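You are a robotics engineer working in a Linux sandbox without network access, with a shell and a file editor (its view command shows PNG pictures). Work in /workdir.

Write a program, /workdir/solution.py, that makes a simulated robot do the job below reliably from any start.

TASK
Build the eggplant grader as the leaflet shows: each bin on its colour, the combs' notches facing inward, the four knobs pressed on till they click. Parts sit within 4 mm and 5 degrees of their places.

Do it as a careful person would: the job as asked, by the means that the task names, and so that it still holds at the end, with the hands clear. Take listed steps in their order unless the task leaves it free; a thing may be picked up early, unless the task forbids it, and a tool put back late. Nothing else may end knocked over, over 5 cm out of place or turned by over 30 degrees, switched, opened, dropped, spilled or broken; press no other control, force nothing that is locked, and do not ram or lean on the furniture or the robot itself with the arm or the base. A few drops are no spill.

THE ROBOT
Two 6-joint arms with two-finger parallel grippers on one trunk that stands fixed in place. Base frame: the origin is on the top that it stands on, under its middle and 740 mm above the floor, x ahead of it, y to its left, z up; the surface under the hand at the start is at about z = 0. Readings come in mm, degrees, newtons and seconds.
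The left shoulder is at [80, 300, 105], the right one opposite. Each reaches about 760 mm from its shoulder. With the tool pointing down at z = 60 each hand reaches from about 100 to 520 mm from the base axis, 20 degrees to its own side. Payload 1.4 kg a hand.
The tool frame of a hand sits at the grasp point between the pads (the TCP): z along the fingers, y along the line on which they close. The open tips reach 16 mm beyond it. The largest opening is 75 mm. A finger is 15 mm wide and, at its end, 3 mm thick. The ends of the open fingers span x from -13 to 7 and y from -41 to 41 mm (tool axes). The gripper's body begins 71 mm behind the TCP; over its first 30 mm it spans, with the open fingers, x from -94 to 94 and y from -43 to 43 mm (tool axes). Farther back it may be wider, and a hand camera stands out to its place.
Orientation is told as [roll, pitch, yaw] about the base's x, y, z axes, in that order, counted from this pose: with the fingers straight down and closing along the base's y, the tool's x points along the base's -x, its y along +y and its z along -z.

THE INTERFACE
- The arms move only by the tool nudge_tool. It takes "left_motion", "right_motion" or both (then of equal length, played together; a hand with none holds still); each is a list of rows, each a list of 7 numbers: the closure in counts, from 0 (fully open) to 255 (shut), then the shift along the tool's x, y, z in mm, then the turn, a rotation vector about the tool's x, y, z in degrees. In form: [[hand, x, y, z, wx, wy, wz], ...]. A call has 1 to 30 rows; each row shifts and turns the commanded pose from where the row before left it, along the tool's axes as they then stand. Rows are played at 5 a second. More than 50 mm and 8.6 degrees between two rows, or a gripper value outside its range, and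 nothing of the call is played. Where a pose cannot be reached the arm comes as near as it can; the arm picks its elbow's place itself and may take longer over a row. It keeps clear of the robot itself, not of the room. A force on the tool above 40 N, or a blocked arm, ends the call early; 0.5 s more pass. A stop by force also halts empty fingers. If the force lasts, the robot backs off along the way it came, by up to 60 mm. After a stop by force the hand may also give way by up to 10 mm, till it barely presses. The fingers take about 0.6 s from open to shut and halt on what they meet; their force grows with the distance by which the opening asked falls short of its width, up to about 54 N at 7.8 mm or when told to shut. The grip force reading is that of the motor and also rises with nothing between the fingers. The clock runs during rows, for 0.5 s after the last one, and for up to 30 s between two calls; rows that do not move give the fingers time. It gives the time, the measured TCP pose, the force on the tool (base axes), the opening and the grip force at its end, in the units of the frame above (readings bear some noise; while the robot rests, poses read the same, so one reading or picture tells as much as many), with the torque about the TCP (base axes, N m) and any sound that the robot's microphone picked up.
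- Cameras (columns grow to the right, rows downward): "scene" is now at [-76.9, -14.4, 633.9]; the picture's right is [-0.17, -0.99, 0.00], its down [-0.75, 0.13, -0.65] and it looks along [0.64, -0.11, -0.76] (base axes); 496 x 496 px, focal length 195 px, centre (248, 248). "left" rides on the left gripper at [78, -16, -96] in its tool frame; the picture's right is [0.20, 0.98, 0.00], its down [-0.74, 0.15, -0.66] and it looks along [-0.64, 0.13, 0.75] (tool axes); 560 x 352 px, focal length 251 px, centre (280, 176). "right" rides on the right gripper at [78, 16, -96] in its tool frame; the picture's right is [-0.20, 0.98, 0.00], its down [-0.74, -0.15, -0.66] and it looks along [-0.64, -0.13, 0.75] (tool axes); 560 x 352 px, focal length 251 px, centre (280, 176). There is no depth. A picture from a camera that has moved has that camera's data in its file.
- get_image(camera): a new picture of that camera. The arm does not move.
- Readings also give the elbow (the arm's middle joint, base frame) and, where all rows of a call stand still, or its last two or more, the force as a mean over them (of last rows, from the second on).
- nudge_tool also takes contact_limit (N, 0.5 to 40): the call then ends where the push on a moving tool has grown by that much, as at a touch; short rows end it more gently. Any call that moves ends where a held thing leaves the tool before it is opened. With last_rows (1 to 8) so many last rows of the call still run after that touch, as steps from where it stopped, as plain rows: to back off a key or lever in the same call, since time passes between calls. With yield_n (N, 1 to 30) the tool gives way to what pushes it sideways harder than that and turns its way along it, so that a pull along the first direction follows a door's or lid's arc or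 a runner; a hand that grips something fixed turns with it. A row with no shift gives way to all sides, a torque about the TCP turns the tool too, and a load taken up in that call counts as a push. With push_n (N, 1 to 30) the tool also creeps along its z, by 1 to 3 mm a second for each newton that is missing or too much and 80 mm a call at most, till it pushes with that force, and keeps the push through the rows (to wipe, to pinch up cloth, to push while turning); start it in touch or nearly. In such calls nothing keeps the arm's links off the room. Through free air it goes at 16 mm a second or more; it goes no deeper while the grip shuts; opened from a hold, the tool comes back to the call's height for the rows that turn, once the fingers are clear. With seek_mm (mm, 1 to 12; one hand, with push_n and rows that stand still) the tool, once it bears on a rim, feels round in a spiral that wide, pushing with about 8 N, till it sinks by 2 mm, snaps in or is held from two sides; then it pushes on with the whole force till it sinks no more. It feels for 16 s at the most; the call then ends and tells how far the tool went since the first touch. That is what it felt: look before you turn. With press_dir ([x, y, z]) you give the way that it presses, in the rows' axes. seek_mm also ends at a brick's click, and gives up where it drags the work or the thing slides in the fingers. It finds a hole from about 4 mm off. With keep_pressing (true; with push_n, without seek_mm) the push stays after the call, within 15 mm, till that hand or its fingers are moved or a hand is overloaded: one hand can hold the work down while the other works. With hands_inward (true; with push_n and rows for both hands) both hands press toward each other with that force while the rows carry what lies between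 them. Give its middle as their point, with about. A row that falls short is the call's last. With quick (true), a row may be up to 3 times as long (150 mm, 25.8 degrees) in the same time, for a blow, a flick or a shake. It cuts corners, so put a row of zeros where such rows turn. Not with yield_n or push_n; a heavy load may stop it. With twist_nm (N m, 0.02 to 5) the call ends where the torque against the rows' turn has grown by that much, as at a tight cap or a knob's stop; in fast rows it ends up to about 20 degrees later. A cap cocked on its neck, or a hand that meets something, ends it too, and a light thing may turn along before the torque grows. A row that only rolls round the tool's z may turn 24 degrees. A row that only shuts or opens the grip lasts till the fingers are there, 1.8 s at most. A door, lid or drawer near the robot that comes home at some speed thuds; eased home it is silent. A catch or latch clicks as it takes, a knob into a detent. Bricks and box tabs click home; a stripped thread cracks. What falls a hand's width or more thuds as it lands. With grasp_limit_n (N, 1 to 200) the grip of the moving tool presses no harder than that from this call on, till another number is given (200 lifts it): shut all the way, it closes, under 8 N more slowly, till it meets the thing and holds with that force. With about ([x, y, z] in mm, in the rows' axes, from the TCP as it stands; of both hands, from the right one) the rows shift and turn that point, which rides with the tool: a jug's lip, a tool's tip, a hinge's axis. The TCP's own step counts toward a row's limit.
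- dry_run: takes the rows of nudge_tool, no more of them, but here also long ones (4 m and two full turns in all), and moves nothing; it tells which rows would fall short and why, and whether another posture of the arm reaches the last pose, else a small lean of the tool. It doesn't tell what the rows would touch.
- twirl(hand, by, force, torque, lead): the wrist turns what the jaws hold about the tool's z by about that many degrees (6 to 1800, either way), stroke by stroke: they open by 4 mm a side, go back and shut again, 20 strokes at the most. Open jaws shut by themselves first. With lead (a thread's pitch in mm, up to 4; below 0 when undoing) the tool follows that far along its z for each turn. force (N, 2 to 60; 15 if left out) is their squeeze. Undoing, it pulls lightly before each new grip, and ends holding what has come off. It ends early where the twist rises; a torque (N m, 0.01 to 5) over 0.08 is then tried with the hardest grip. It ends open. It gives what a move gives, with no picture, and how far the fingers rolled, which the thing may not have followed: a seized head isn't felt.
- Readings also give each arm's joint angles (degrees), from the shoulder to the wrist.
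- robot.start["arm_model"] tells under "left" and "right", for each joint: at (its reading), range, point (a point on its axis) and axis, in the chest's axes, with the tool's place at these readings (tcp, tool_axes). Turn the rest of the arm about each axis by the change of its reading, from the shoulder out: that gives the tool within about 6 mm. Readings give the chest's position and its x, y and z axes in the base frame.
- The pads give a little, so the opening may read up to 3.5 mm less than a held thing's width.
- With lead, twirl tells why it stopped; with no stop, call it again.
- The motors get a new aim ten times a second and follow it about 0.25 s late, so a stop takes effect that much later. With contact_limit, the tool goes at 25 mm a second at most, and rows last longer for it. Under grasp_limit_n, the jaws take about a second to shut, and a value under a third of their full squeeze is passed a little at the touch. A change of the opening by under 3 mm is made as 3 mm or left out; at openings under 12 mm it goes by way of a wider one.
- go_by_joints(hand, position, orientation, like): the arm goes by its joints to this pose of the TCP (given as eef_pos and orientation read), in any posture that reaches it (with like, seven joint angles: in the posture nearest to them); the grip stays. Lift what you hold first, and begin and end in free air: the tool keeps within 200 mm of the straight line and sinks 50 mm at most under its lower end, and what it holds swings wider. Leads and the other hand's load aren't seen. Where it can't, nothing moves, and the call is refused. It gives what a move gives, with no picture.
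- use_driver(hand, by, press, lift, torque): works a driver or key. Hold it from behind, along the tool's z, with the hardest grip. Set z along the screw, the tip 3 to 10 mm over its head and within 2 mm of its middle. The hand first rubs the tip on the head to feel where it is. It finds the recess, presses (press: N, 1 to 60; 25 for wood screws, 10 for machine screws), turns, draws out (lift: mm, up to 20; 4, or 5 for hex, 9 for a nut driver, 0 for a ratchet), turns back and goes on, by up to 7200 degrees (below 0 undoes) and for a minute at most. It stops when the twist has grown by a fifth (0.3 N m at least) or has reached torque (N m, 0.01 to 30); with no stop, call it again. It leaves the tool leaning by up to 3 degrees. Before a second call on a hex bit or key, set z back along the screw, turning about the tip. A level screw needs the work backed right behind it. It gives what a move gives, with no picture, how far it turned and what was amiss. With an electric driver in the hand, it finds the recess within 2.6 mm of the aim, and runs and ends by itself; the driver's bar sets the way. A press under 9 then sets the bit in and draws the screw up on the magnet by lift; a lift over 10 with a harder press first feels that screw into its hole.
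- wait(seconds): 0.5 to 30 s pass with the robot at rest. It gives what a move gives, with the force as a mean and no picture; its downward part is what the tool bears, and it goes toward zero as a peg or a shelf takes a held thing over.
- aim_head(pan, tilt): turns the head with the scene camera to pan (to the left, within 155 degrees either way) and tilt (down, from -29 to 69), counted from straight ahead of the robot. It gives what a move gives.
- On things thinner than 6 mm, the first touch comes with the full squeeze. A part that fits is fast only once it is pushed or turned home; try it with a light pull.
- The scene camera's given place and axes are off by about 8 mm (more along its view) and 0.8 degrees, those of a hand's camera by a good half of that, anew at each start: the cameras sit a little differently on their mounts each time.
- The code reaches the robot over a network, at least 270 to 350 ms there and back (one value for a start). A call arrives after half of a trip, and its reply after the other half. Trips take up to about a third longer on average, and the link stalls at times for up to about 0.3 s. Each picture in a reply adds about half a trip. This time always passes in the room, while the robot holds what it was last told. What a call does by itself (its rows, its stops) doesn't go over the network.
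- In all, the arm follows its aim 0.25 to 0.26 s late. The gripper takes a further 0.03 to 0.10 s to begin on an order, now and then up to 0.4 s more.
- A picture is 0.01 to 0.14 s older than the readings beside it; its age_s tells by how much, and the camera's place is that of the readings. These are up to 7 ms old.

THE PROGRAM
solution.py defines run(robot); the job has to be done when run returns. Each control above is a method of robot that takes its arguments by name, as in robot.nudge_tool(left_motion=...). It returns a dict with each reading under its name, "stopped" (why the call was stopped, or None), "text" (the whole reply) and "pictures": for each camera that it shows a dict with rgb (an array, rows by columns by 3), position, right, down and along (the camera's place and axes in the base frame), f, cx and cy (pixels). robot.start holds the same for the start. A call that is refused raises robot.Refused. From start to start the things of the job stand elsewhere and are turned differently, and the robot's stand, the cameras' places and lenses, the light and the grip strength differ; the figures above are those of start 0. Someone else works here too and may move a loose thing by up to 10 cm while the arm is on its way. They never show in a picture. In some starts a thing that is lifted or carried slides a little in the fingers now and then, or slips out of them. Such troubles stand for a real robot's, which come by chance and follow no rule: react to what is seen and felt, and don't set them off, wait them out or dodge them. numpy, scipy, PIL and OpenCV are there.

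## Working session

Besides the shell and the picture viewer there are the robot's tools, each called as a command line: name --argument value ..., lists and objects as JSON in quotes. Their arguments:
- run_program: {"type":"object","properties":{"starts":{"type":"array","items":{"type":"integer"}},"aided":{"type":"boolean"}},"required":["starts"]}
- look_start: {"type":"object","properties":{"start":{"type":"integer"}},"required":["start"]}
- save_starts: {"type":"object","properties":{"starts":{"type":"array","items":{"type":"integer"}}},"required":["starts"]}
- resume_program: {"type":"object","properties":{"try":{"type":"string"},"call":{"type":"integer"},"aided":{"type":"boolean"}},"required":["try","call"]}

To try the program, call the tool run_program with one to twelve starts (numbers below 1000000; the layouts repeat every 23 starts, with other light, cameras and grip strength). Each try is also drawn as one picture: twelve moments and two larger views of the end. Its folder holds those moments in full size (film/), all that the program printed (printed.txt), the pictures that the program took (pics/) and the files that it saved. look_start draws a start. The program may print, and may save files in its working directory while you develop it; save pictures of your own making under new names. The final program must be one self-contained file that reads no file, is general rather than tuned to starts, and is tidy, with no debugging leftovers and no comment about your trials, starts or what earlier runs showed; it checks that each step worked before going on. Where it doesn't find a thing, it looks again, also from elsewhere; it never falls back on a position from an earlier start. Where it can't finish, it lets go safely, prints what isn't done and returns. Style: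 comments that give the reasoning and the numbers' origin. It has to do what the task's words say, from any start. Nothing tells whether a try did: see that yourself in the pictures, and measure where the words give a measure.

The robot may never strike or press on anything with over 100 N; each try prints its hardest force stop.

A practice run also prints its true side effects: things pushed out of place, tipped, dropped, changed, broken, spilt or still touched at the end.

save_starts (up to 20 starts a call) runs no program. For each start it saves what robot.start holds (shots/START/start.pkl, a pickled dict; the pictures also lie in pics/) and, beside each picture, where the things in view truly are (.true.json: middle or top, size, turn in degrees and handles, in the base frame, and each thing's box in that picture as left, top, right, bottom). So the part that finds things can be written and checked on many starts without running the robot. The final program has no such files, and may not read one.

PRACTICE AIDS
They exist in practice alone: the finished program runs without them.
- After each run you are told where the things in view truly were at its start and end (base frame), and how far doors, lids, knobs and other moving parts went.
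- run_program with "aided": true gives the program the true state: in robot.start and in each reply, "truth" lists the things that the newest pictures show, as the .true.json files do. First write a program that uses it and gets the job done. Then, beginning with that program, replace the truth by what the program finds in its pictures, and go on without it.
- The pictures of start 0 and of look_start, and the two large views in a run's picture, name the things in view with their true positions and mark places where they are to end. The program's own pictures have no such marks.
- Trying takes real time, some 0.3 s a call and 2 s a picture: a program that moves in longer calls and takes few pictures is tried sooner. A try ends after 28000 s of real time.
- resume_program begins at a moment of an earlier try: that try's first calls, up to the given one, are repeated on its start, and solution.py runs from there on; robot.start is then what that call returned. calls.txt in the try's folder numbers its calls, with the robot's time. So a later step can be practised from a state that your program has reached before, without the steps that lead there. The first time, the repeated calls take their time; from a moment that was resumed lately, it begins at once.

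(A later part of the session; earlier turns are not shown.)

run_program --starts '[46,48,49,51,52,55,56,57,58,61,64,67]' --aided true

```text
start 46: the program ran to its end; ended at 2577 s after 1057 calls; force stops 0; side effects: gr knob3 is still touched; picture: runs/029_start46/film.png
truly, at the start (base frame, mm): grader base middle [340.0, -113.0, 16.0], turned -90.0 degrees; size bin middle [221.0, -436.0, 20.0], turned 83.0 degrees; size bin middle [313.0, -337.0, 20.0], turned -99.0 degrees; size bin middle [372.0, -554.0, 20.0], turned -86.0 degrees; size bin middle [535.0, -525.0, 20.0], turned 28.0 degrees; tall comb middle [294.0, 179.0, 72.0], turned -82.0 degrees; keeper bar middle [291.0, 252.0, 7.0], turned -93.0 degrees; short comb middle [302.0, 125.0, 60.0], turned -82.0 degrees; keeper bar middle [228.0, 321.0, 7.0], turned 79.0 degrees; grading rod middle [522.0, 238.0, 18.0], turned 176.0 degrees; grading rod middle [553.0, 236.0, 18.0], turned 176.0 degrees; grading rod middle [584.0, 234.0, 18.0], turned 176.0 degrees; grading rod middle [615.0, 232.0, 18.0], turned 176.0 degrees; push knob middle [490.0, -319.0, 9.0], turned 126.0 degrees; push knob middle [240.0, -563.0, 9.0], turned 131.0 degrees; push knob middle [489.0, -131.0, 9.0], turned 65.0 degrees
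truly, at the end (base frame, mm): grader base middle [340.0, -113.0, 16.0], turned -90.0 degrees; size bin middle [339.0, -23.0, 32.0], turned 90.0 degrees; size bin middle [340.0, -83.0, 32.0], turned -90.0 degrees; size bin middle [339.0, -146.0, 32.0], turned 90.0 degrees; size bin middle [340.0, -205.0, 32.0], turned 90.0 degrees; tall comb middle [338.0, 26.0, 76.0], turned -90.0 degrees; keeper bar middle [338.0, 26.0, 124.0], turned -90.0 degrees; short comb middle [342.0, -253.0, 64.0], turned -90.0 degrees; keeper bar middle [341.0, -253.0, 99.0], turned -90.0 degrees; grading rod middle [360.0, -115.0, 97.0], turned 8.0 degrees; grading rod middle [278.0, -112.0, 98.0], turned 169.0 degrees; grading rod middle [319.0, -115.0, 97.0], turned 4.0 degrees; grading rod middle [401.0, -116.0, 97.0], turned -3.0 degrees; push knob middle [436.0, -253.0, 116.0], turned -159.0 degrees; push knob middle [240.0, -563.0, 9.0], turned 131.0 degrees; push knob middle [248.0, -254.0, 116.0], turned -40.0 degrees
dropped the yellow bin (travel 0.43); trying anew
dropped the green comb (lift); trying anew
dropped the rod (travel 0.25); trying anew
dropped the rod (travel 0.55); trying anew
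no way to take the rod to its place; trying anew
no way to take the rod to its place; trying anew
dropped the rod (travel 0.30); trying anew
no way to take the rod to its place; trying anew
dropped the knob (lift); trying anew
dropped the knob (travel 0.15); trying anew
the knob does not go into its place; trying anew
no room to put the knob down; trying anew
no room to put the knob down; trying anew
no room to put the knob down; trying anew
no room to put the knob down; trying anew
no room to put the knob down; trying anew
no room to put the knob down; trying anew
no room to put the knob down; trying anew
no room to put the knob down; trying anew
no room to put the knob down; trying anew
no room to put the knob down; trying anew
no room to put the knob down; trying anew
no room to put the knob down; trying anew
no room to put the knob down; trying anew
no room to put the knob down; trying anew
no room to put the knob down; trying anew
no room to put the knob down; trying anew
no room to put the knob down; trying anew
no room to put the knob down; trying anew
no room to put the knob down; trying anew
y", line 2852, in build
    self.fill(seats)
    ~~~~~~~~~^^^^^^^
  File "solution.py", line 2873, in fill
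    raise Mishap("too many tries have failed")
<run_path>.Mishap: too many tries have failed

calls 1057 pics 328 clicks 2 3231s

start 48: the program ran to its end; ended at 8725 s after 5022 calls; force stops 0; side effects: gr knob2 is still touched; picture: runs/029_start48/film.png
truly, at the start (base frame, mm): grader base middle [313.0, -98.0, 16.0], turned -94.0 degrees; size bin middle [441.0, -473.0, 20.0], turned -4.0 degrees; size bin middle [213.0, -344.0, 20.0], turned -81.0 degrees; size bin middle [313.0, -545.0, 20.0], turned 172.0 degrees; size bin middle [611.0, -484.0, 20.0], turned 21.0 degrees; tall comb middle [302.0, 173.0, 72.0], turned -87.0 degrees; keeper bar middle [349.0, 231.0, 7.0], turned -86.0 degrees; short comb middle [304.0, 119.0, 60.0], turned -87.0 degrees; keeper bar middle [306.0, 357.0, 7.0], turned 38.0 degrees; grading rod middle [548.0, 238.0, 18.0], turned 173.0 degrees; grading rod middle [579.0, 234.0, 18.0], turned 173.0 degrees; grading rod middle [610.0, 230.0, 18.0], turned 173.0 degrees; grading rod middle [640.0, 226.0, 18.0], turned 173.0 degrees; push knob middle [465.0, -348.0, 9.0], turned 174.0 degrees; push knob middle [410.0, -324.0, 9.0], turned -148.0 degrees; comb holder middle [303.0, 146.0, 11.0], turned -87.0 degrees
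truly, at the end (base frame, mm): grader base middle [318.0, -100.0, 16.0], turned -95.0 degrees; size bin middle [327.0, -9.0, 32.0], turned 85.0 degrees; size bin middle [322.0, -70.0, 32.0], turned -95.0 degrees; size bin middle [316.0, -130.0, 32.0], turned -95.0 degrees; size bin middle [313.0, -190.0, 32.0], turned 86.0 degrees; tall comb middle [331.0, 42.0, 77.0], turned -95.0 degrees; keeper bar middle [332.0, 44.0, 124.0], turned -95.0 degrees; short comb middle [307.0, -238.0, 64.0], turned -95.0 degrees; keeper bar middle [306.0, -238.0, 99.0], turned 85.0 degrees; grading rod middle [380.0, -107.0, 97.0], turned 176.0 degrees; grading rod middle [340.0, -103.0, 97.0], turned 146.0 degrees; grading rod middle [299.0, -100.0, 97.0], turned -5.0 degrees; grading rod middle [257.0, -97.0, 97.0], turned 158.0 degrees; push knob middle [213.0, -230.0, 116.0], turned -175.0 degrees; push knob middle [425.0, 38.0, 141.0], turned -112.0 degrees; push knob middle [238.0, 49.0, 273.0], turned 20.0 degrees
truly, parts that move: desk fan speed dial turns from 0 (shut) to 120 (open) degrees: 0 at the start, 0 to 0 on the way, 0 at the end
dropped the orange bin (travel 0.31); trying anew
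dropped the rod (travel 0.39); trying anew
dropped the rod (travel 0.54); trying anew
dropped the keeper bar (lift); trying anew
dropped the knob (travel 0.16); trying anew
dropped the knob (travel 0.67); trying anew
no free way for the right arm; trying anew
the knob does not go into its place; trying anew
the knob does not go into its place; trying anew
the knob does not go into its place; trying anew
the knob does not go into its place; trying anew
the knob does not go into its place; trying anew
the knob does not go into its place; trying anew
the knob does not go into its place; trying anew
the knob does not go into its place; trying anew
the knob does not go into its place; trying anew
the knob does not go into its place; trying anew
the knob does not go into its place; trying anew
the knob does not go into its place; trying anew
the knob does not go into its place; trying anew
the knob does not go into its place; trying anew
no room to put the knob down; trying anew
no room to put the knob down; trying anew
no room to put the knob down; trying anew
no room to put the knob down; trying anew
y", line 2852, in build
    self.fill(seats)
    ~~~~~~~~~^^^^^^^
  File "solution.py", line 2873, in fill
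    raise Mishap("too many tries have failed")
<run_path>.Mishap: too many tries have failed

calls 5022 pics 1434 clicks 3 12585s

start 49: the program ran to its end; ended at 10119 s after 5774 calls; force stops 0; side effects: gr knob0 is still touched; picture: runs/029_start49/film.png
truly, at the start (base frame, mm): grader base middle [363.0, -64.0, 16.0], turned -89.0 degrees; size bin middle [210.0, -381.0, 20.0], turned -77.0 degrees; size bin middle [318.0, -284.0, 20.0], turned -86.0 degrees; size bin middle [272.0, -534.0, 20.0], turned 79.0 degrees; size bin middle [625.0, -414.0, 20.0], turned 130.0 degrees; tall comb middle [327.0, 214.0, 72.0], turned -87.0 degrees; keeper bar middle [247.0, 330.0, 7.0], turned -95.0 degrees; short comb middle [330.0, 160.0, 60.0], turned -87.0 degrees; keeper bar middle [402.0, 375.0, 7.0], turned -6.0 degrees; grading rod middle [507.0, 316.0, 18.0], turned 165.0 degrees; grading rod middle [537.0, 308.0, 18.0], turned 165.0 degrees; grading rod middle [567.0, 299.0, 18.0], turned 165.0 degrees; grading rod middle [596.0, 291.0, 18.0], turned 165.0 degrees; push knob middle [471.0, -329.0, 9.0], turned -174.0 degrees; push knob middle [474.0, -268.0, 9.0], turned 105.0 degrees; push knob middle [507.0, -175.0, 9.0], turned -90.0 degrees
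truly, at the end (base frame, mm): grader base middle [366.0, -64.0, 16.0], turned -89.0 degrees; size bin middle [365.0, 25.0, 32.0], turned -90.0 degrees; size bin middle [365.0, -34.0, 32.0], turned -90.0 degrees; size bin middle [366.0, -96.0, 32.0], turned -90.0 degrees; size bin middle [369.0, -155.0, 32.0], turned -89.0 degrees; tall comb middle [365.0, 75.0, 76.0], turned -89.0 degrees; keeper bar middle [365.0, 75.0, 124.0], turned -90.0 degrees; short comb middle [368.0, -204.0, 64.0], turned -89.0 degrees; keeper bar middle [367.0, -203.0, 99.0], turned 91.0 degrees; grading rod middle [346.0, -66.0, 97.0], turned 8.0 degrees; grading rod middle [305.0, -67.0, 97.0], turned 25.0 degrees; grading rod middle [428.0, -66.0, 97.0], turned 177.0 degrees; grading rod middle [387.0, -66.0, 97.0], turned 5.0 degrees; push knob middle [268.0, 64.0, 192.0], turned -64.0 degrees; push knob middle [274.0, -205.0, 116.0], turned 16.0 degrees; push knob middle [459.0, 76.0, 141.0], turned 152.0 degrees
the blue bin is not in its place
dropped the rod (lift); trying anew
dropped the rod (travel 0.34); trying anew
the rod slipped out; trying anew
dropped the rod (travel 0.45); trying anew
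dropped the keeper bar (travel 0.67); trying anew
dropped the knob (lift); trying anew
dropped the knob (travel 0.26); trying anew
the knob does not go into its place; trying anew
the knob does not go into its place; trying anew
the knob does not go into its place; trying anew
the knob does not go into its place; trying anew
the knob does not go into its place; trying anew
the knob does not go into its place; trying anew
the knob does not go into its place; trying anew
the knob does not go into its place; trying anew
the knob does not go into its place; trying anew
the knob does not go into its place; trying anew
the knob does not go into its place; trying anew
the knob does not go into its place; trying anew
the knob does not go into its place; trying anew
the knob does not go into its place; trying anew
the knob does not go into its place; trying anew
the knob does not go into its place; trying anew
no room to put the knob down; trying anew
no room to put the knob down; trying anew
y", line 2852, in build
    self.fill(seats)
    ~~~~~~~~~^^^^^^^
  File "solution.py", line 2873, in fill
    raise Mishap("too many tries have failed")
<run_path>.Mishap: too many tries have failed

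calls 5774 pics 1651 clicks 3 15761s

start 51: the program ran to its end; ended at 2079 s after 852 calls; force stops 0; side effects: none; picture: runs/029_start51/film.png
truly, at the start (base frame, mm): grader base middle [349.0, -101.0, 16.0], turned -91.0 degrees; size bin middle [286.0, -411.0, 20.0], turned -87.0 degrees; size bin middle [278.0, -311.0, 20.0], turned -90.0 degrees; size bin middle [539.0, -557.0, 20.0], turned -156.0 degrees; size bin middle [261.0, -539.0, 20.0], turned 103.0 degrees; tall comb middle [319.0, 187.0, 72.0], turned -89.0 degrees; keeper bar middle [339.0, 343.0, 7.0], turned 70.0 degrees; short comb middle [320.0, 133.0, 60.0], turned -89.0 degrees; keeper bar middle [344.0, 259.0, 7.0], turned 83.0 degrees; grading rod middle [518.0, 220.0, 18.0], turned -173.0 degrees; grading rod middle [549.0, 223.0, 18.0], turned -173.0 degrees; grading rod middle [580.0, 227.0, 18.0], turned -173.0 degrees; grading rod middle [611.0, 230.0, 18.0], turned -173.0 degrees; push knob middle [434.0, -378.0, 9.0], turned 165.0 degrees; push knob middle [457.0, -310.0, 9.0], turned -9.0 degrees; push knob middle [178.0, -66.0, 9.0], turned 71.0 degrees
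truly, at the end (base frame, mm): grader base middle [349.0, -101.0, 16.0], turned -91.0 degrees; size bin middle [351.0, -10.0, 32.0], turned -91.0 degrees; size bin middle [350.0, -71.0, 32.0], turned -91.0 degrees; size bin middle [348.0, -131.0, 32.0], turned -91.0 degrees; size bin middle [347.0, -192.0, 32.0], turned -91.0 degrees; tall comb middle [350.0, 38.0, 76.0], turned -91.0 degrees; keeper bar middle [350.0, 38.0, 124.0], turned 89.0 degrees; short comb middle [348.0, -240.0, 64.0], turned -91.0 degrees; keeper bar middle [347.0, -240.0, 99.0], turned -91.0 degrees; grading rod middle [411.0, -103.0, 97.0], turned 34.0 degrees; grading rod middle [368.0, -102.0, 97.0], turned 32.0 degrees; grading rod middle [328.0, -102.0, 97.0], turned 172.0 degrees; grading rod middle [287.0, -100.0, 97.0], turned 144.0 degrees; push knob middle [254.0, -239.0, 116.0], turned 79.0 degrees; push knob middle [441.0, -241.0, 116.0], turned -25.0 degrees; push knob middle [444.0, 37.0, 141.0], turned 162.0 degrees
dropped the orange bin (travel 0.42); trying anew
dropped the blue bin (lift); trying anew
dropped the green comb (lift); trying anew
dropped the rod (travel 0.17); trying anew
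dropped the rod (travel 0.23); trying anew
dropped the rod (lift); trying anew
dropped the keeper bar (travel 0.45); trying anew
dropped the knob (travel 0.17); trying anew
DONE [] calls 852 pics 280 clicks 4 2501s

start 52: the program ran to its end; ended at 9134 s after 5029 calls; force stops 0; side effects: none; picture: runs/029_start52/film.png
truly, at the start (base frame, mm): grader base middle [309.0, -105.0, 16.0], turned -89.0 degrees; size bin middle [254.0, -433.0, 20.0], turned -81.0 degrees; size bin middle [215.0, -327.0, 20.0], turned 79.0 degrees; size bin middle [466.0, -570.0, 20.0], turned -151.0 degrees; size bin middle [525.0, -433.0, 20.0], turned -90.0 degrees; tall comb middle [306.0, 169.0, 72.0], turned -85.0 degrees; keeper bar middle [328.0, 234.0, 7.0], turned -90.0 degrees; short comb middle [311.0, 115.0, 60.0], turned -85.0 degrees; keeper bar middle [335.0, 369.0, 7.0], turned -151.0 degrees; grading rod middle [497.0, 284.0, 18.0], turned 164.0 degrees; grading rod middle [526.0, 276.0, 18.0], turned 164.0 degrees; grading rod middle [556.0, 267.0, 18.0], turned 164.0 degrees; grading rod middle [586.0, 259.0, 18.0], turned 164.0 degrees; push knob middle [213.0, -535.0, 9.0], turned 34.0 degrees; push knob middle [461.0, -41.0, 9.0], turned -130.0 degrees; push knob middle [424.0, -353.0, 9.0], turned -126.0 degrees
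truly, at the end (base frame, mm): 
truly, parts that move: desk fan speed dial turns from 0 (shut) to 120 (open) degrees: 0 at the start, 0 to 0 on the way, 0 at the end
dropped the rod (travel 0.42); trying anew
dropped the rod (travel 0.61); trying anew
dropped the keeper bar (lift); trying anew
dropped the keeper bar (lift); trying anew
the keeper bar does not go into its place; trying anew
dropped the knob (travel 0.57); trying anew
dropped the knob (travel 0.49); trying anew
no way to take the knob to its place; trying anew
dropped the knob (travel 0.39); trying anew
the knob does not go into its place; trying anew
the knob does not go into its place; trying anew
the knob does not go into its place; trying anew
the knob does not go into its place; trying anew
the knob does not go into its place; trying anew
the knob does not go into its place; trying anew
no way to take the knob to its place; trying anew
the knob does not go into its place; trying anew
no way to take the knob to its place; trying anew
the knob does not go into its place; trying anew
the knob does not go into its place; trying anew
no way to take the knob to its place; trying anew
the knob does not go into its place; trying anew
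no way to take the knob to its place; trying anew
the knob does not go into its place; trying anew
no way to take the knob to its place; trying anew
the knob does not go into its place; trying anew
no way to take the knob to its place; trying anew
y", line 2852, in build
    self.fill(seats)
    ~~~~~~~~~^^^^^^^
  File "solution.py", line 2873, in fill
    raise Mishap("too many tries have failed")
<run_path>.Mishap: too many tries have failed

calls 5029 pics 1349 clicks 2 12715s

start 55: the program ran to its end; ended at 3594 s after 1220 calls; force stops 0; side effects: none; picture: runs/029_start55/film.png
truly, at the start (base frame, mm): grader base middle [216.0, 4.0, 16.0], turned 91.0 degrees; size bin middle [266.0, -319.0, 20.0], turned -82.0 degrees; size bin middle [282.0, -214.0, 20.0], turned -87.0 degrees; size bin middle [226.0, -468.0, 20.0], turned 118.0 degrees; size bin middle [527.0, -414.0, 20.0], turned 154.0 degrees; tall comb middle [273.0, 282.0, 72.0], turned -81.0 degrees; keeper bar middle [330.0, 343.0, 7.0], turned -90.0 degrees; short comb middle [280.0, 229.0, 60.0], turned -81.0 degrees; keeper bar middle [276.0, 400.0, 7.0], turned 86.0 degrees; grading rod middle [574.0, 351.0, 18.0], turned 155.0 degrees; grading rod middle [602.0, 338.0, 18.0], turned 155.0 degrees; grading rod middle [630.0, 325.0, 18.0], turned 155.0 degrees; grading rod middle [658.0, 312.0, 18.0], turned 155.0 degrees; push knob middle [446.0, 64.0, 9.0], turned -88.0 degrees; push knob middle [383.0, 65.0, 9.0], turned 146.0 degrees; push knob middle [460.0, -264.0, 9.0], turned 173.0 degrees
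truly, at the end (base frame, mm): grader base middle [216.0, 4.0, 16.0], turned 91.0 degrees; size bin middle [217.0, -87.0, 32.0], turned 91.0 degrees; size bin middle [217.0, -26.0, 32.0], turned -89.0 degrees; size bin middle [216.0, 35.0, 32.0], turned 91.0 degrees; size bin middle [215.0, 95.0, 32.0], turned -89.0 degrees; tall comb middle [218.0, -135.0, 76.0], turned 91.0 degrees; keeper bar middle [218.0, -134.0, 124.0], turned -89.0 degrees; short comb middle [214.0, 144.0, 64.0], turned 91.0 degrees; keeper bar middle [214.0, 143.0, 99.0], turned 91.0 degrees; grading rod middle [154.0, 6.0, 97.0], turned 9.0 degrees; grading rod middle [235.0, 6.0, 97.0], turned -7.0 degrees; grading rod middle [195.0, 5.0, 97.0], turned -172.0 degrees; grading rod middle [278.0, 5.0, 97.0], turned -15.0 degrees; push knob middle [361.0, 188.0, 9.0], turned -104.0 degrees; push knob middle [357.0, 139.0, 9.0], turned -91.0 degrees; push knob middle [120.0, 142.0, 116.0], turned 26.0 degrees
dropped the blue bin (travel 0.63); trying anew
dropped the orange bin (lift); trying anew
dropped the yellow bin (travel 0.16); trying anew
no way to take the green comb to its place; trying anew
no way to take the green comb to its place; trying anew
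dropped the rod (travel 0.21); trying anew
dropped the rod (lift); trying anew
dropped the rod (travel 0.45); trying anew
dropped the keeper bar (lift); trying anew
dropped the knob (travel 0.64); trying anew
no way to take the knob to its place; trying anew
dropped the knob (lift); trying anew
no way to take the knob to its place; trying anew
dropped the knob (travel 0.62); trying anew
no way to take the knob to its place; trying anew
no way to take the knob to its place; trying anew
no way to take the knob to its place; trying anew
no way to take the knob to its place; trying anew
no way to take the knob to its place; trying anew
no way to take the knob to its place; trying anew
no way to take the knob to its place; trying anew
no way to take the knob to its place; trying anew
no way to take the knob to its place; trying anew
no way to take the knob to its place; trying anew
no way to take the knob to its place; trying anew
no way to take the knob to its place; trying anew
no way to take the knob to its place; trying anew
no way to take the knob to its place; trying anew
no way to take the knob to its place; trying anew
no way to take the knob to its place; trying anew
y", line 2852, in build
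    self.fill(seats)
    ~~~~~~~~~^^^^^^^
  File "solution.py", line 2873, in fill
    raise Mishap("too many tries have failed")
<run_path>.Mishap: too many tries have failed

calls 1220 pics 413 clicks 2 4837s

start 56: the program ran to its end; ended at 3345 s after 1029 calls; force stops 0; side effects: none; picture: runs/029_start56/film.png
truly, at the start (base frame, mm): grader base middle [355.0, -102.0, 16.0], turned -90.0 degrees; size bin middle [295.0, -412.0, 20.0], turned -89.0 degrees; size bin middle [300.0, -336.0, 20.0], turned -91.0 degrees; size bin middle [524.0, -525.0, 20.0], turned -101.0 degrees; size bin middle [178.0, -558.0, 20.0], turned -158.0 degrees; tall comb middle [317.0, 166.0, 72.0], turned -83.0 degrees; keeper bar middle [313.0, 231.0, 7.0], turned -87.0 degrees; short comb middle [323.0, 112.0, 60.0], turned -83.0 degrees; keeper bar middle [295.0, 338.0, 7.0], turned 86.0 degrees; grading rod middle [528.0, 223.0, 18.0], turned -168.0 degrees; grading rod middle [558.0, 230.0, 18.0], turned -168.0 degrees; grading rod middle [588.0, 236.0, 18.0], turned -168.0 degrees; grading rod middle [619.0, 243.0, 18.0], turned -168.0 degrees; push knob middle [204.0, -45.0, 9.0], turned -128.0 degrees; push knob middle [501.0, -280.0, 9.0], turned -7.0 degrees; push knob middle [407.0, -478.0, 9.0], turned -54.0 degrees
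truly, at the end (base frame, mm): grader base middle [355.0, -102.0, 16.0], turned -90.0 degrees; size bin middle [355.0, -9.0, 32.0], turned -90.0 degrees; size bin middle [354.0, -72.0, 32.0], turned -90.0 degrees; size bin middle [357.0, -132.0, 32.0], turned -90.0 degrees; size bin middle [353.0, -193.0, 32.0], turned -90.0 degrees; tall comb middle [355.0, 37.0, 76.0], turned -90.0 degrees; keeper bar middle [354.0, 36.0, 124.0], turned -90.0 degrees; short comb middle [355.0, -241.0, 64.0], turned -90.0 degrees; keeper bar middle [356.0, -240.0, 99.0], turned -90.0 degrees; grading rod middle [417.0, -102.0, 97.0], turned 154.0 degrees; grading rod middle [336.0, -101.0, 97.0], turned 173.0 degrees; grading rod middle [375.0, -103.0, 97.0], turned 32.0 degrees; grading rod middle [293.0, -104.0, 97.0], turned 145.0 degrees; push knob middle [226.0, -41.0, 9.0], turned -171.0 degrees; push knob middle [530.0, -7.0, 9.0], turned 47.0 degrees; push knob middle [261.0, -241.0, 116.0], turned 35.0 degrees
dropped the yellow bin (lift); trying anew
the yellow bin is not in its place
dropped the rod (travel 0.38); trying anew
no way to take the rod to its place; trying anew
no way to take the rod to its place; trying anew
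dropped the rod (travel 0.51); trying anew
no way to take the rod to its place; trying anew
dropped the knob (travel 0.46); trying anew
no way to take the knob to its place; trying anew
dropped the knob (travel 0.48); trying anew
no way to take the knob to its place; trying anew
no way to take the knob to its place; trying anew
no way to take the knob to its place; trying anew
no way to take the knob to its place; trying anew
no way to take the knob to its place; trying anew
no way to take the knob to its place; trying anew
no way to take the knob to its place; trying anew
no way to take the knob to its place; trying anew
no way to take the knob to its place; trying anew
no way to take the knob to its place; trying anew
no way to take the knob to its place; trying anew
no way to take the knob to its place; trying anew
no way to take the knob to its place; trying anew
no way to take the knob to its place; trying anew
no way to take the knob to its place; trying anew
no way to take the knob to its place; trying anew
no way to take the knob to its place; trying anew
no way to take the knob to its place; trying anew
no way to take the knob to its place; trying anew
y", line 2852, in build
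    self.fill(seats)
    ~~~~~~~~~^^^^^^^
  File "solution.py", line 2873, in fill
    raise Mishap("too many tries have failed")
<run_path>.Mishap: too many tries have failed

calls 1029 pics 352 clicks 2 4687s

start 57: the program ran to its end; ended at 3888 s after 1937 calls; force stops 1, the hardest at 40 N; side effects: none; picture: runs/029_start57/film.png
truly, at the start (base frame, mm): grader base middle [320.0, -112.0, 16.0], turned -156.0 degrees; size bin middle [291.0, -403.0, 20.0], turned -92.0 degrees; size bin middle [300.0, -327.0, 20.0], turned -90.0 degrees; size bin middle [249.0, -570.0, 20.0], turned -19.0 degrees; size bin middle [574.0, -487.0, 20.0], turned -84.0 degrees; tall comb middle [316.0, 163.0, 72.0], turned -98.0 degrees; keeper bar middle [225.0, 248.0, 7.0], turned -85.0 degrees; short comb middle [309.0, 109.0, 60.0], turned -98.0 degrees; keeper bar middle [323.0, 329.0, 7.0], turned -93.0 degrees; grading rod middle [542.0, 248.0, 18.0], turned 175.0 degrees; grading rod middle [573.0, 246.0, 18.0], turned 175.0 degrees; grading rod middle [604.0, 243.0, 18.0], turned 175.0 degrees; grading rod middle [635.0, 240.0, 18.0], turned 175.0 degrees; push knob middle [420.0, -504.0, 9.0], turned 105.0 degrees; push knob middle [463.0, -365.0, 9.0], turned -94.0 degrees; push knob middle [424.0, -328.0, 9.0], turned -162.0 degrees
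truly, at the end (base frame, mm): grader base middle [320.0, -112.0, 16.0], turned -156.0 degrees; size bin middle [404.0, -75.0, 32.0], turned -156.0 degrees; size bin middle [348.0, -99.0, 32.0], turned -156.0 degrees; size bin middle [294.0, -124.0, 32.0], turned -156.0 degrees; size bin middle [237.0, -150.0, 32.0], turned 24.0 degrees; tall comb middle [446.0, -55.0, 76.0], turned -156.0 degrees; keeper bar middle [193.0, -168.0, 99.0], turned -156.0 degrees; short comb middle [193.0, -168.0, 64.0], turned -156.0 degrees; keeper bar middle [445.0, -54.0, 124.0], turned -156.0 degrees; grading rod middle [343.0, -168.0, 97.0], turned -50.0 degrees; grading rod middle [310.0, -93.0, 97.0], turned -63.0 degrees; grading rod middle [292.0, -56.0, 97.0], turned -67.0 degrees; grading rod middle [326.0, -130.0, 97.0], turned 85.0 degrees; push knob middle [231.0, -254.0, 116.0], turned 46.0 degrees; push knob middle [484.0, -141.0, 141.0], turned -100.0 degrees; push knob middle [154.0, -83.0, 116.0], turned 15.0 degrees
dropped the orange bin (travel 0.53); trying anew
dropped the red bin (travel 0.54); trying anew
dropped the green comb (travel 0.11); trying anew
dropped the white comb (lift); trying anew
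dropped the rod (travel 0.21); trying anew
dropped the keeper bar (travel 0.14); trying anew
dropped the knob (travel 0.33); trying anew
dropped the knob (travel 0.41); trying anew
the knob does not go into its place; trying anew
the knob does not go into its place; trying anew
DONE [] calls 1937 pics 452 clicks 4 4941s

start 58: the program ran to its end; ended at 2227 s after 947 calls; force stops 0; side effects: none; picture: runs/029_start58/film.png
truly, at the start (base frame, mm): grader base middle [306.0, -101.0, 16.0], turned -82.0 degrees; size bin middle [192.0, -431.0, 20.0], turned -107.0 degrees; size bin middle [256.0, -332.0, 20.0], turned -91.0 degrees; size bin middle [220.0, -579.0, 20.0], turned 124.0 degrees; size bin middle [608.0, -486.0, 20.0], turned -86.0 degrees; tall comb middle [330.0, 170.0, 72.0], turned -90.0 degrees; keeper bar middle [341.0, 222.0, 7.0], turned -93.0 degrees; short comb middle [330.0, 116.0, 60.0], turned -90.0 degrees; keeper bar middle [382.0, 354.0, 7.0], turned 111.0 degrees; grading rod middle [545.0, 251.0, 18.0], turned 172.0 degrees; grading rod middle [575.0, 247.0, 18.0], turned 172.0 degrees; grading rod middle [606.0, 243.0, 18.0], turned 172.0 degrees; grading rod middle [637.0, 238.0, 18.0], turned 172.0 degrees; push knob middle [510.0, -352.0, 9.0], turned -145.0 degrees; push knob middle [474.0, -60.0, 9.0], turned -157.0 degrees; push knob middle [497.0, -511.0, 9.0], turned 75.0 degrees
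truly, at the end (base frame, mm): grader base middle [306.0, -101.0, 16.0], turned -82.0 degrees; size bin middle [294.0, -10.0, 32.0], turned -82.0 degrees; size bin middle [302.0, -71.0, 32.0], turned -82.0 degrees; size bin middle [311.0, -130.0, 32.0], turned -82.0 degrees; size bin middle [319.0, -190.0, 32.0], turned 98.0 degrees; tall comb middle [287.0, 37.0, 76.0], turned -82.0 degrees; keeper bar middle [286.0, 37.0, 124.0], turned 98.0 degrees; short comb middle [325.0, -239.0, 64.0], turned -82.0 degrees; keeper bar middle [326.0, -239.0, 99.0], turned -82.0 degrees; grading rod middle [245.0, -112.0, 97.0], turned 12.0 degrees; grading rod middle [285.0, -106.0, 97.0], turned 11.0 degrees; grading rod middle [327.0, -100.0, 97.0], turned -170.0 degrees; grading rod middle [367.0, -91.0, 98.0], turned 162.0 degrees; push knob middle [419.0, -226.0, 116.0], turned -65.0 degrees; push knob middle [380.0, 50.0, 141.0], turned -59.0 degrees; push knob middle [194.0, 24.0, 141.0], turned -172.0 degrees
dropped the blue bin (lift); trying anew
the blue bin is not in its place
dropped the rod (travel 0.44); trying anew
dropped the rod (travel 0.44); trying anew
dropped the keeper bar (travel 0.25); trying anew
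no way to take the keeper bar to its place; trying anew
dropped the keeper bar (lift); trying anew
dropped the knob (lift); trying anew
DONE [] calls 947 pics 301 clicks 4 2656s

start 61: the program ran to its end; ended at 2324 s after 957 calls; force stops 0; side effects: none; picture: runs/029_start61/film.png
truly, at the start (base frame, mm): grader base middle [392.0, -107.0, 16.0], turned -86.0 degrees; size bin middle [114.0, -478.0, 20.0], turned -38.0 degrees; size bin middle [278.0, -357.0, 20.0], turned -101.0 degrees; size bin middle [283.0, -512.0, 20.0], turned 27.0 degrees; size bin middle [496.0, -523.0, 20.0], turned -157.0 degrees; tall comb middle [222.0, 191.0, 72.0], turned -71.0 degrees; keeper bar middle [242.0, 283.0, 7.0], turned -84.0 degrees; short comb middle [239.0, 140.0, 60.0], turned -71.0 degrees; keeper bar middle [245.0, 409.0, 7.0], turned 112.0 degrees; grading rod middle [523.0, 265.0, 18.0], turned 157.0 degrees; grading rod middle [551.0, 253.0, 18.0], turned 157.0 degrees; grading rod middle [580.0, 241.0, 18.0], turned 157.0 degrees; grading rod middle [608.0, 229.0, 18.0], turned 157.0 degrees; push knob middle [453.0, -348.0, 9.0], turned -156.0 degrees; push knob middle [393.0, -413.0, 9.0], turned -135.0 degrees; push knob middle [626.0, -398.0, 9.0], turned -64.0 degrees
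truly, at the end (base frame, mm): grader base middle [392.0, -107.0, 16.0], turned -86.0 degrees; size bin middle [386.0, -16.0, 32.0], turned 94.0 degrees; size bin middle [389.0, -78.0, 32.0], turned -86.0 degrees; size bin middle [394.0, -138.0, 32.0], turned 94.0 degrees; size bin middle [398.0, -196.0, 32.0], turned -86.0 degrees; tall comb middle [383.0, 31.0, 76.0], turned -86.0 degrees; keeper bar middle [400.0, -246.0, 99.0], turned -87.0 degrees; short comb middle [400.0, -246.0, 64.0], turned -87.0 degrees; keeper bar middle [383.0, 31.0, 124.0], turned 94.0 degrees; grading rod middle [330.0, -112.0, 97.0], turned 0.0 degrees; grading rod middle [413.0, -107.0, 97.0], turned 11.0 degrees; grading rod middle [372.0, -110.0, 97.0], turned 6.0 degrees; grading rod middle [453.0, -102.0, 98.0], turned 15.0 degrees; push knob middle [307.0, -252.0, 116.0], turned 133.0 degrees; push knob middle [494.0, -241.0, 116.0], turned -172.0 degrees; push knob middle [289.0, 25.0, 141.0], turned 73.0 degrees
dropped the knob (travel 0.43); trying anew
no way to take the knob to its place; trying anew
dropped the red bin (travel 0.20); trying anew
dropped the blue bin (travel 0.67); trying anew
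dropped the green comb (travel 0.22); trying anew
dropped the rod (travel 0.11); trying anew
dropped the rod (lift); trying anew
dropped the keeper bar (travel 0.29); trying anew
dropped the keeper bar (travel 0.48); trying anew
DONE [] calls 957 pics 303 clicks 4 2765s

start 64: the program ran to its end; ended at 3695 s after 1646 calls; force stops 0; side effects: gr knob1 is still touched; picture: runs/029_start64/film.png
truly, at the start (base frame, mm): grader base middle [355.0, -102.0, 16.0], turned -90.0 degrees; size bin middle [270.0, -414.0, 20.0], turned -91.0 degrees; size bin middle [319.0, -311.0, 20.0], turned -90.0 degrees; size bin middle [266.0, -557.0, 20.0], turned 36.0 degrees; size bin middle [473.0, -525.0, 20.0], turned 150.0 degrees; tall comb middle [336.0, 166.0, 72.0], turned -94.0 degrees; keeper bar middle [106.0, 153.0, 7.0], turned -88.0 degrees; short comb middle [332.0, 112.0, 60.0], turned -94.0 degrees; keeper bar middle [256.0, 292.0, 7.0], turned -117.0 degrees; grading rod middle [527.0, 266.0, 18.0], turned 167.0 degrees; grading rod middle [557.0, 259.0, 18.0], turned 167.0 degrees; grading rod middle [587.0, 252.0, 18.0], turned 167.0 degrees; grading rod middle [617.0, 245.0, 18.0], turned 167.0 degrees; push knob middle [132.0, -198.0, 9.0], turned 158.0 degrees; push knob middle [424.0, -377.0, 9.0], turned 35.0 degrees; push knob middle [600.0, -432.0, 9.0], turned 118.0 degrees
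truly, at the end (base frame, mm): grader base middle [355.0, -102.0, 16.0], turned -90.0 degrees; size bin middle [353.0, -14.0, 32.0], turned -90.0 degrees; size bin middle [355.0, -72.0, 32.0], turned -90.0 degrees; size bin middle [353.0, -132.0, 32.0], turned 90.0 degrees; size bin middle [353.0, -193.0, 32.0], turned -90.0 degrees; tall comb middle [228.0, 87.0, 40.0], turned -96.0 degrees; keeper bar middle [354.0, -243.0, 99.0], turned -90.0 degrees; short comb middle [355.0, -243.0, 64.0], turned -90.0 degrees; keeper bar middle [224.0, 46.0, 66.0], turned -95.0 degrees; grading rod middle [400.0, -109.0, 71.0], turned 1.0 degrees; grading rod middle [296.0, -104.0, 78.0], turned -164.0 degrees; grading rod middle [283.0, -106.0, 70.0], turned -1.0 degrees; grading rod middle [344.0, -105.0, 70.0], turned -159.0 degrees; push knob middle [129.0, 42.0, 74.0], turned -39.0 degrees; push knob middle [359.0, 83.0, 160.0], turned 73.0 degrees; push knob middle [261.0, -244.0, 116.0], turned -26.0 degrees
dropped the blue bin (travel 0.28); trying anew
dropped the rod (lift); trying anew
the keeper bar is not in its place
dropped the keeper bar (travel 0.49); trying anew
the hand does not get to the knob; trying anew
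the knob does not click; trying anew
the knob does not click; trying anew
the knob does not click; trying anew
the knob does not click; trying anew
the knob does not click; trying anew
the knob does not click; trying anew
the knob does not click; trying anew
the knob does not click; trying anew
no room to put the knob down; trying anew
no room to put the knob down; trying anew
no room to put the knob down; trying anew
no room to put the knob down; trying anew
no room to put the knob down; trying anew
no room to put the knob down; trying anew
no room to put the knob down; trying anew
no room to put the knob down; trying anew
no room to put the knob down; trying anew
no room to put the knob down; trying anew
no room to put the knob down; trying anew
no room to put the knob down; trying anew
y", line 2852, in build
    self.fill(seats)
    ~~~~~~~~~^^^^^^^
  File "solution.py", line 2873, in fill
    raise Mishap("too many tries have failed")
<run_path>.Mishap: too many tries have failed

calls 1646 pics 471 clicks 3 4716s

start 67: the program ran to its end; ended at 3592 s after 1171 calls; force stops 0; side effects: none; picture: runs/029_start67/film.png
truly, at the start (base frame, mm): grader base middle [355.0, -102.0, 16.0], turned -90.0 degrees; size bin middle [269.0, -403.0, 20.0], turned -89.0 degrees; size bin middle [321.0, -318.0, 20.0], turned -91.0 degrees; size bin middle [385.0, -548.0, 20.0], turned 6.0 degrees; size bin middle [542.0, -491.0, 20.0], turned 71.0 degrees; tall comb middle [309.0, 208.0, 72.0], turned -91.0 degrees; keeper bar middle [229.0, 355.0, 7.0], turned -49.0 degrees; short comb middle [308.0, 154.0, 60.0], turned -91.0 degrees; keeper bar middle [387.0, 356.0, 7.0], turned 152.0 degrees; grading rod middle [536.0, 233.0,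 18.0], turned -167.0 degrees; grading rod middle [567.0, 240.0, 18.0], turned -167.0 degrees; grading rod middle [597.0, 247.0, 18.0], turned -167.0 degrees; grading rod middle [627.0, 253.0, 18.0], turned -167.0 degrees; push knob middle [202.0, -79.0, 9.0], turned 47.0 degrees; push knob middle [517.0, -76.0, 9.0], turned -169.0 degrees; push knob middle [126.0, -127.0, 9.0], turned 97.0 degrees
truly, at the end (base frame, mm): grader base middle [355.0, -102.0, 16.0], turned -90.0 degrees; size bin middle [355.0, -11.0, 32.0], turned -90.0 degrees; size bin middle [355.0, -73.0, 32.0], turned -90.0 degrees; size bin middle [353.0, -132.0, 32.0], turned 90.0 degrees; size bin middle [354.0, -195.0, 32.0], turned 90.0 degrees; tall comb middle [355.0, 37.0, 76.0], turned -90.0 degrees; keeper bar middle [356.0, -241.0, 99.0], turned 90.0 degrees; short comb middle [355.0, -241.0, 64.0], turned -90.0 degrees; keeper bar middle [356.0, 36.0, 124.0], turned 90.0 degrees; grading rod middle [377.0, -102.0, 97.0], turned 151.0 degrees; grading rod middle [294.0, -104.0, 97.0], turned 144.0 degrees; grading rod middle [416.0, -103.0, 97.0], turned 35.0 degrees; grading rod middle [336.0, -101.0, 97.0], turned 168.0 degrees; push knob middle [206.0, -115.0, 9.0], turned -127.0 degrees; push knob middle [261.0, -241.0, 116.0], turned 101.0 degrees; push knob middle [261.0, 37.0, 141.0], turned -20.0 degrees
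dropped the yellow bin (travel 0.16); trying anew
dropped the orange bin (travel 0.31); trying anew
the orange bin is not in its place
dropped the rod (lift); trying anew
dropped the keeper bar (lift); trying anew
dropped the keeper bar (travel 0.42); trying anew
no way to take the keeper bar to its place; trying anew
no way to take the keeper bar to its place; trying anew
no way to take the keeper bar to its place; trying anew
no way to take the keeper bar to its place; trying anew
dropped the knob (travel 0.11); trying anew
no way to take the knob to its place; trying anew
dropped the knob (lift); trying anew
dropped the knob (travel 0.54); trying anew
no way to take the knob to its place; trying anew
no way to take the knob to its place; trying anew
no way to take the knob to its place; trying anew
no way to take the knob to its place; trying anew
no way to take the knob to its place; trying anew
no way to take the knob to its place; trying anew
no way to take the knob to its place; trying anew
no way to take the knob to its place; trying anew
no way to take the knob to its place; trying anew
no way to take the knob to its place; trying anew
no way to take the knob to its place; trying anew
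no way to take the knob to its place; trying anew
no way to take the knob to its place; trying anew
no way to take the knob to its place; trying anew
no way to take the knob to its place; trying anew
no way to take the knob to its place; trying anew
y", line 2852, in build
    self.fill(seats)
    ~~~~~~~~~^^^^^^^
  File "solution.py", line 2873, in fill
    raise Mishap("too many tries have failed")
<run_path>.Mishap: too many tries have failed

calls 1171 pics 402 clicks 3 4478s
```

```bash
cd /workdir && cp -r dev old/dev_ctx10a
for s in 46 48 49 52 55 56 57 64 67; do echo "== $s"; grep -E "DROP knob|LOCATED knob|MISHAP|INSTALL knob| move " runs/029_start$s/log.txt | sed -n '/INSTALL knob/,$p' | sed -E 's/ +/ /g; s/\[ /[/g; s/ \]/]/g; s/ [0-9]+s\]/]/' | grep -E "DROP|LOCATED" | cut -c1-150 | head -6; done; cat dev/p62_fallen.py
```

```text
== 46
[786 p258] DROP knob lift [485.7 -326.6 28.5]
[797 p262] LOCATED knob TRUE [205. 149. 9.] z[0.0, 19.0] tilt 0 | est-true [2.4 -1. 1.] z 0.9 19.1
[892 p288] DROP knob travel 0.15 [487.2 -234.4 92.7]
[904 p292] LOCATED knob 
== 48
[628 p207] DROP knob travel 0.16 [401.5 -318.5 45.6]
[638 p211] LOCATED knob TRUE [218.8 110.5 9.] z[0.0, 19.0] tilt 0 | est-true [1.1 -0.9 1.3] z 0.8 19.8
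[698 p227] DROP knob travel 0.67 [276.8 -461. 102.1]
[707 p231] LOCATED knob TRUE [444.6 50.1 9.] z[-4.0, 22.0] tilt 88 | est-true [3.8 -1.2 2.3] z 1.7 21.0
[744 p242] LOCATED knob 
[1005 p322] LOCATED knob 
== 49
[777 p246] DROP knob lift [417.3 -426.8 32.3]
[788 p250] LOCATED knob TRUE [365.1 58.6 9.] z[0.0, 19.0] tilt 0 | est-true [1.9 -2.1 2.1] z 2.0 20.2
[886 p276] DROP knob travel 0.26 [465.9 -302.2 75.1]
[899 p280] LOCATED knob 
[912 p286] LOCATED knob 
[1266 p382] LOCATED knob 
== 52
[936 p292] DROP knob travel 0.57 [356. -418.6 92.]
[947 p296] LOCATED knob TRUE [349.6 30.9 9.] z[0.0, 19.0] tilt 0 | est-true [2.2 0.6 1.2] z 1.1 19.3
[994 p310] DROP knob travel 0.49 [399.9 -345.2 78.8]
[1003 p314] LOCATED knob TRUE [212.8 101.3 9.] z[-4.0, 22.0] tilt 88 | est-true [1.1 1.9 1.3] z 0.9 19.7
[1013 p318] LOCATED knob TRUE [212.8 101.3 9.] z[-4.0, 22.0] tilt 88 | est-true [1.4 1.7 0.7] z 0.3 19.2
[1065 p333] DROP knob travel 0.39 [440.8 -59.4 72.9]
== 55
[842 p277] DROP knob travel 0.64 [382.2 107. 93.3]
[851 p281] LOCATED knob TRUE [172.4 -151. 9.] z[-4.0, 22.0] tilt 88 | est-true [0.7 -0.7 1.] z 0.7 19.4
[859 p285] LOCATED knob TRUE [172.4 -151. 9.] z[-4.0, 22.0] tilt 88 | est-true [0.2 -0.9 0.7] z 0.2 19.2
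[871 p288] DROP knob lift [448.9 -265.9 28.9]
[883 p292] LOCATED knob TRUE [-252.1 -232.6 9.] z[-4.0, 22.0] tilt 88 | est-true [-0.4 -1.6 1.1] z 0.5 19.7
[893 p296] LOCATED knob TRUE [-252.1 -232.6 9.] z[-4.0, 22.0] tilt 88 | est-true [0.5 -1.1 0.] z -0.5 18.6
== 56
[712 p238] DROP knob travel 0.46 [207.5 -43.8 95.]
[722 p242] LOCATED knob TRUE [-61. -129. 9.] z[-4.0, 22.0] tilt 88 | est-true [-0.5 -0.4 1.9] z 1.2 20.5
[731 p246] LOCATED knob TRUE [-61. -129. 9.] z[-4.0, 22.0] tilt 88 | est-true [-0.5 -0.3 1.2] z 0.5 20.0
[829 p273] DROP knob travel 0.48 [518.7 -20.9 68.8]
[840 p277] LOCATED knob TRUE [-95. 175. 9.] z[-1.0, 20.0] tilt 90 | est-true [-0.7 1.7 1.4] z 0.9 19.9
[850 p281] LOCATED knob TRUE [-95. 175. 9.] z[-1.0, 20.0] tilt 90 | est-true [-0.5 1.7 -0.1] z -0.5 18.4
== 57
[724 p226] DROP knob travel 0.33 [380.9 -469.6 54.9]
[735 p230] LOCATED knob TRUE [182.3 367.6 9.] z[-4.0, 22.0] tilt 88 | est-true [2.3 1.2 1.4] z 0.8 20.0
[769 p241] LOCATED knob 
[837 p258] DROP knob travel 0.41 [418.8 -333. 76.9]
[848 p262] LOCATED knob TRUE [171.6 166.6 9.] z[0.0, 19.0] tilt 180 | est-true [-1. -2.7 3.6] z 3.3 21.9
[1663 p375] LOCATED knob TRUE [135.4 -263.9 9.] z[-4.0, 22.0] tilt 86 | est-true [-0.2 -1.6 -0.7] z -1.2 17.8
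== 64
[1203 p347] LOCATED knob 
[1311 p376] LOCATED knob TRUE [-205. 121. 9.] z[0.0, 19.0] tilt 0 | est-true [-0.8 0.1 -0.1] z -0.2 18.0
[1373 p393] LOCATED knob TRUE [-208. 127. 9.] z[0.0, 19.0] tilt 0 | est-true [-1.4 2.7 0.4] z 0.2 18.7
[1431 p410] LOCATED knob TRUE [-201. 117. 9.] z[0.0, 19.0] tilt 0 | est-true [-0.2 0.4 1.] z 0.9 19.1
[1491 p427] LOCATED knob TRUE [-203. 124. 9.] z[0.0, 19.0] tilt 0 | est-true [-1.9 2.5 0.3] z 0.1 18.4
[1549 p444] LOCATED knob TRUE [-213. 148. 9.] z[0.0, 19.0] tilt 0 | est-true [-2.2 1.2 -0.3] z -0.5 17.8
== 67
[799 p275] DROP knob travel 0.11 [127.9 -130.3 37.9]
[811 p279] LOCATED knob 
[821 p283] LOCATED knob 
[832 p286] DROP knob lift [235.8 -524.4 30.1]
[842 p290] LOCATED knob TRUE [418. -107. 9.] z[0.0, 19.0] tilt 0 | est-true [3.1 -0.6 1.2] z 1.0 19.4
[936 p315] DROP knob travel 0.54 [227.1 -92. 77.1]


# ---------------------------------------------------------------------------
# Finding a part that has fallen: it may lie any way up, and on other things
# ---------------------------------------------------------------------------

def ridges(shape):
    """Points on the edges of a shape's convex body, with the normals of the two faces and a weight."""
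    hull = ConvexHull(np.concatenate([c for c, paint in zip(shape.corners, shape.paints) if paint == shape.paints[0]]))
    normals, rows = hull.equations[:, :3], []
    for face, others in enumerate(hull.neighbors):
        for other in others[(others > face) & (normals[others] @ normals[face] < 0.999)]:
            a, b = hull.points[np.intersect1d(hull.simplices[face], hull.simplices[other])]
            length = np.linalg.norm(b - a)
            count = int(length / 20) + 1
            rows += [np.r_[p, normals[face], normals[other], length ** 0.6 / count]
                     for p in np.linspace(a, b, 2 * count + 1)[1::2]]
    rows = np.array(rows, np.float32)
    return rows[:, :3], rows[:, 3:6], rows[:, 6:9], rows[:, 9]


class Glimpse:
    """A picture that is kept to rate poses of a part by, with all that hides the part in it or looks like it."""

    def __init__(self, world, eye, shape):
        picture = self.picture = eye.picture
        self.camera, self.holes, self.ridges = eye.camera(), np.array(shape.holes, float), ridges(shape)
        rays = picture.rays(np.mgrid[:picture.height:2, :picture.width:2][::-1].transpose(1, 2, 0))
        depth, paint, _, owner = cast(world.bodies(eye), rays.reshape(-1, 3))
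        depth = np.minimum(depth, 999)
        depth[behind_balls(rays.reshape(-1, 3) * depth[:, None], world.blinds(eye))] = 0
        depth[(owner >= 0) & (TONE[paint] == TONE[shape.paints[0]])] = 0
        depth = cv2.erode(depth.reshape(rays.shape[:2]).astype(np.float32), np.ones((2, 2), np.uint8))
        depth = depth.repeat(2, 0).repeat(2, 1)[:picture.height, :picture.width]
        values = picture.standing_out(PAINTS[TONE[shape.paints[0]]]).astype(np.float32)
        self.maps = np.dstack([cv2.GaussianBlur(values, (0, 0), 1.5), np.log(picture.rgb.mean(2) + 8), depth])

    def _read(self, points):
        """The maps' values at points (n, 3) in the camera's axes; NaN where these are hidden."""
        pixels = np.resize(self.picture.project(points).astype(np.float32), (len(points) // 1000 + 1, 1000, 2))
        values = cv2.remap(self.maps, pixels, None, cv2.INTER_LINEAR).reshape(-1, 3)[:len(points)]
        return np.where(values[:, 2:] > np.maximum(points[:, 2:] - 4, 30), values[:, :2], np.nan)

    def score(self, poses, margin):
        """For poses (n, 4, 4): how well the part's paint shows margin mm inside its outline, and not so far outside."""
        points, first, second, weights = self.ridges
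        T = (inv(self.camera) @ poses).astype(np.float32)
        eyes = -np.einsum("ni,nij->nj", T[:, :3, 3], T[:, :3, :3])
        a, b = (eyes @ normals.T - (points * normals).sum(1) for normals in (first, second))
        n, k = np.nonzero(a * b < 0)       # of an edge's two faces, the camera sees one
        out = unit(np.abs(b[n, k, None]) * first[k] + np.abs(a[n, k, None]) * second[k])
        at, out = (np.einsum("nij,nj->ni", T[n, :3, :3], v) for v in (points[k], margin * out))
        on, beside = (self._read(T[n, :3, 3] + at + side * out)[:, 0] for side in (-1, 1))
        contrast = np.nan_to_num(np.clip(on - beside, -0.3, 1), nan=UNSEEN_MARK)
        score = np.bincount(n, weights[k] * contrast, len(T)) / np.maximum(np.bincount(n, weights[k], len(T)), 1e-6)
        # A hole that faces the camera is darker than all around it; only that tells which way up the part is.
        for mouth in self.holes:
            spots = placed(T, mouth + np.r_[[np.zeros(3)], ring((0, 0, 0), 5.8, 6)])
            light = self._read(spots.reshape(-1, 3))[:, 1].reshape(len(T), -1)
            facing = ramp(unit(eyes - mouth)[:, 2] * (1 if mouth[2] else -1), 0.25, 0.6)
            score += 0.2 * facing * np.nan_to_num(ramp(np.sort(light[:, 1:])[:, 1] - light[:, 0], 0, 0.3) - 0.4)
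        return score


def lying(shape, faces, centres, random):
    """Random poses of a shape with its middle over these points: on one of its faces or leaning, yawed by up to 90."""
    count = len(centres)
    tilts = random.normal(size=(count, 3)) * [1, 1, 0] * random.exponential(0.06, (count, 1))
    R = Rotation.from_rotvec(tilts).as_matrix() @ turns(2, random.uniform(-90, 90, count)) @ random.choice(faces, count)
    poses = np.tile(np.eye(4), (count, 1, 1))
    poses[:, :3, :3] = R
    poses[:, :2, 3] = centres[:, :2] - (R @ shape.middle())[:, :2]
    poses[:, 2, 3] = random.exponential(15, count) * random.integers(0, 2, count) - (R[:, 2] @ shape.hull().T).min(1)
    return poses


def best_pose(glimpses, shape, faces, poses, random):
    """The pose that the glimpses bear out best, and its score.

    The poses given are improved by random steps, ever finer ones for ever fewer of the best.
    """
    def rate(T, margin):
        # Other things being equal, it lies flat and on the table.
        tilt = np.degrees(np.arccos(np.clip((T[:, 2, :3] @ faces[:, 2].T).max(1), -1, 1)))
        height = np.abs(placed(T, shape.hull())[..., 2].min(1))
        return np.mean([g.score(T, margin) for g in glimpses], 0) - 0.02 * np.sqrt(tilt) - 0.01 * np.sqrt(height)

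    scores, middle, half = rate(poses, 3.5), shape.middle(), (shape.high - shape.low) / 2
    levers = np.hypot(np.roll(half, 1), np.roll(half, 2))
    for keep, size, steps in ((2000, 8, 5), (800, 6, 10), (300, 4, 20), (150, 2.5, 30), (40, 1.2, 40)):
        poses, margin = poses[np.argsort(-scores)[:keep]], min(1 + size / 2, 3.5)
        scores = rate(poses, margin)
        for _ in range(steps):
            moves = size * random.standard_t(3, (len(poses), 6)) * random.integers(0, 2, (len(poses), 6))
            step = np.tile(np.eye(4), (len(poses), 1, 1))
            step[:, :3, :3] = Rotation.from_rotvec(moves[:, 3:] / levers).as_matrix()
            step[:, :3, 3] = middle + moves[:, :3] - step[:, :3, :3] @ middle
            tried = poses @ step
            rated = rate(tried, margin)
            poses[rated > scores], scores = tried[rated > scores], np.maximum(rated, scores)
    return poses[scores.argmax()], scores.max()
```

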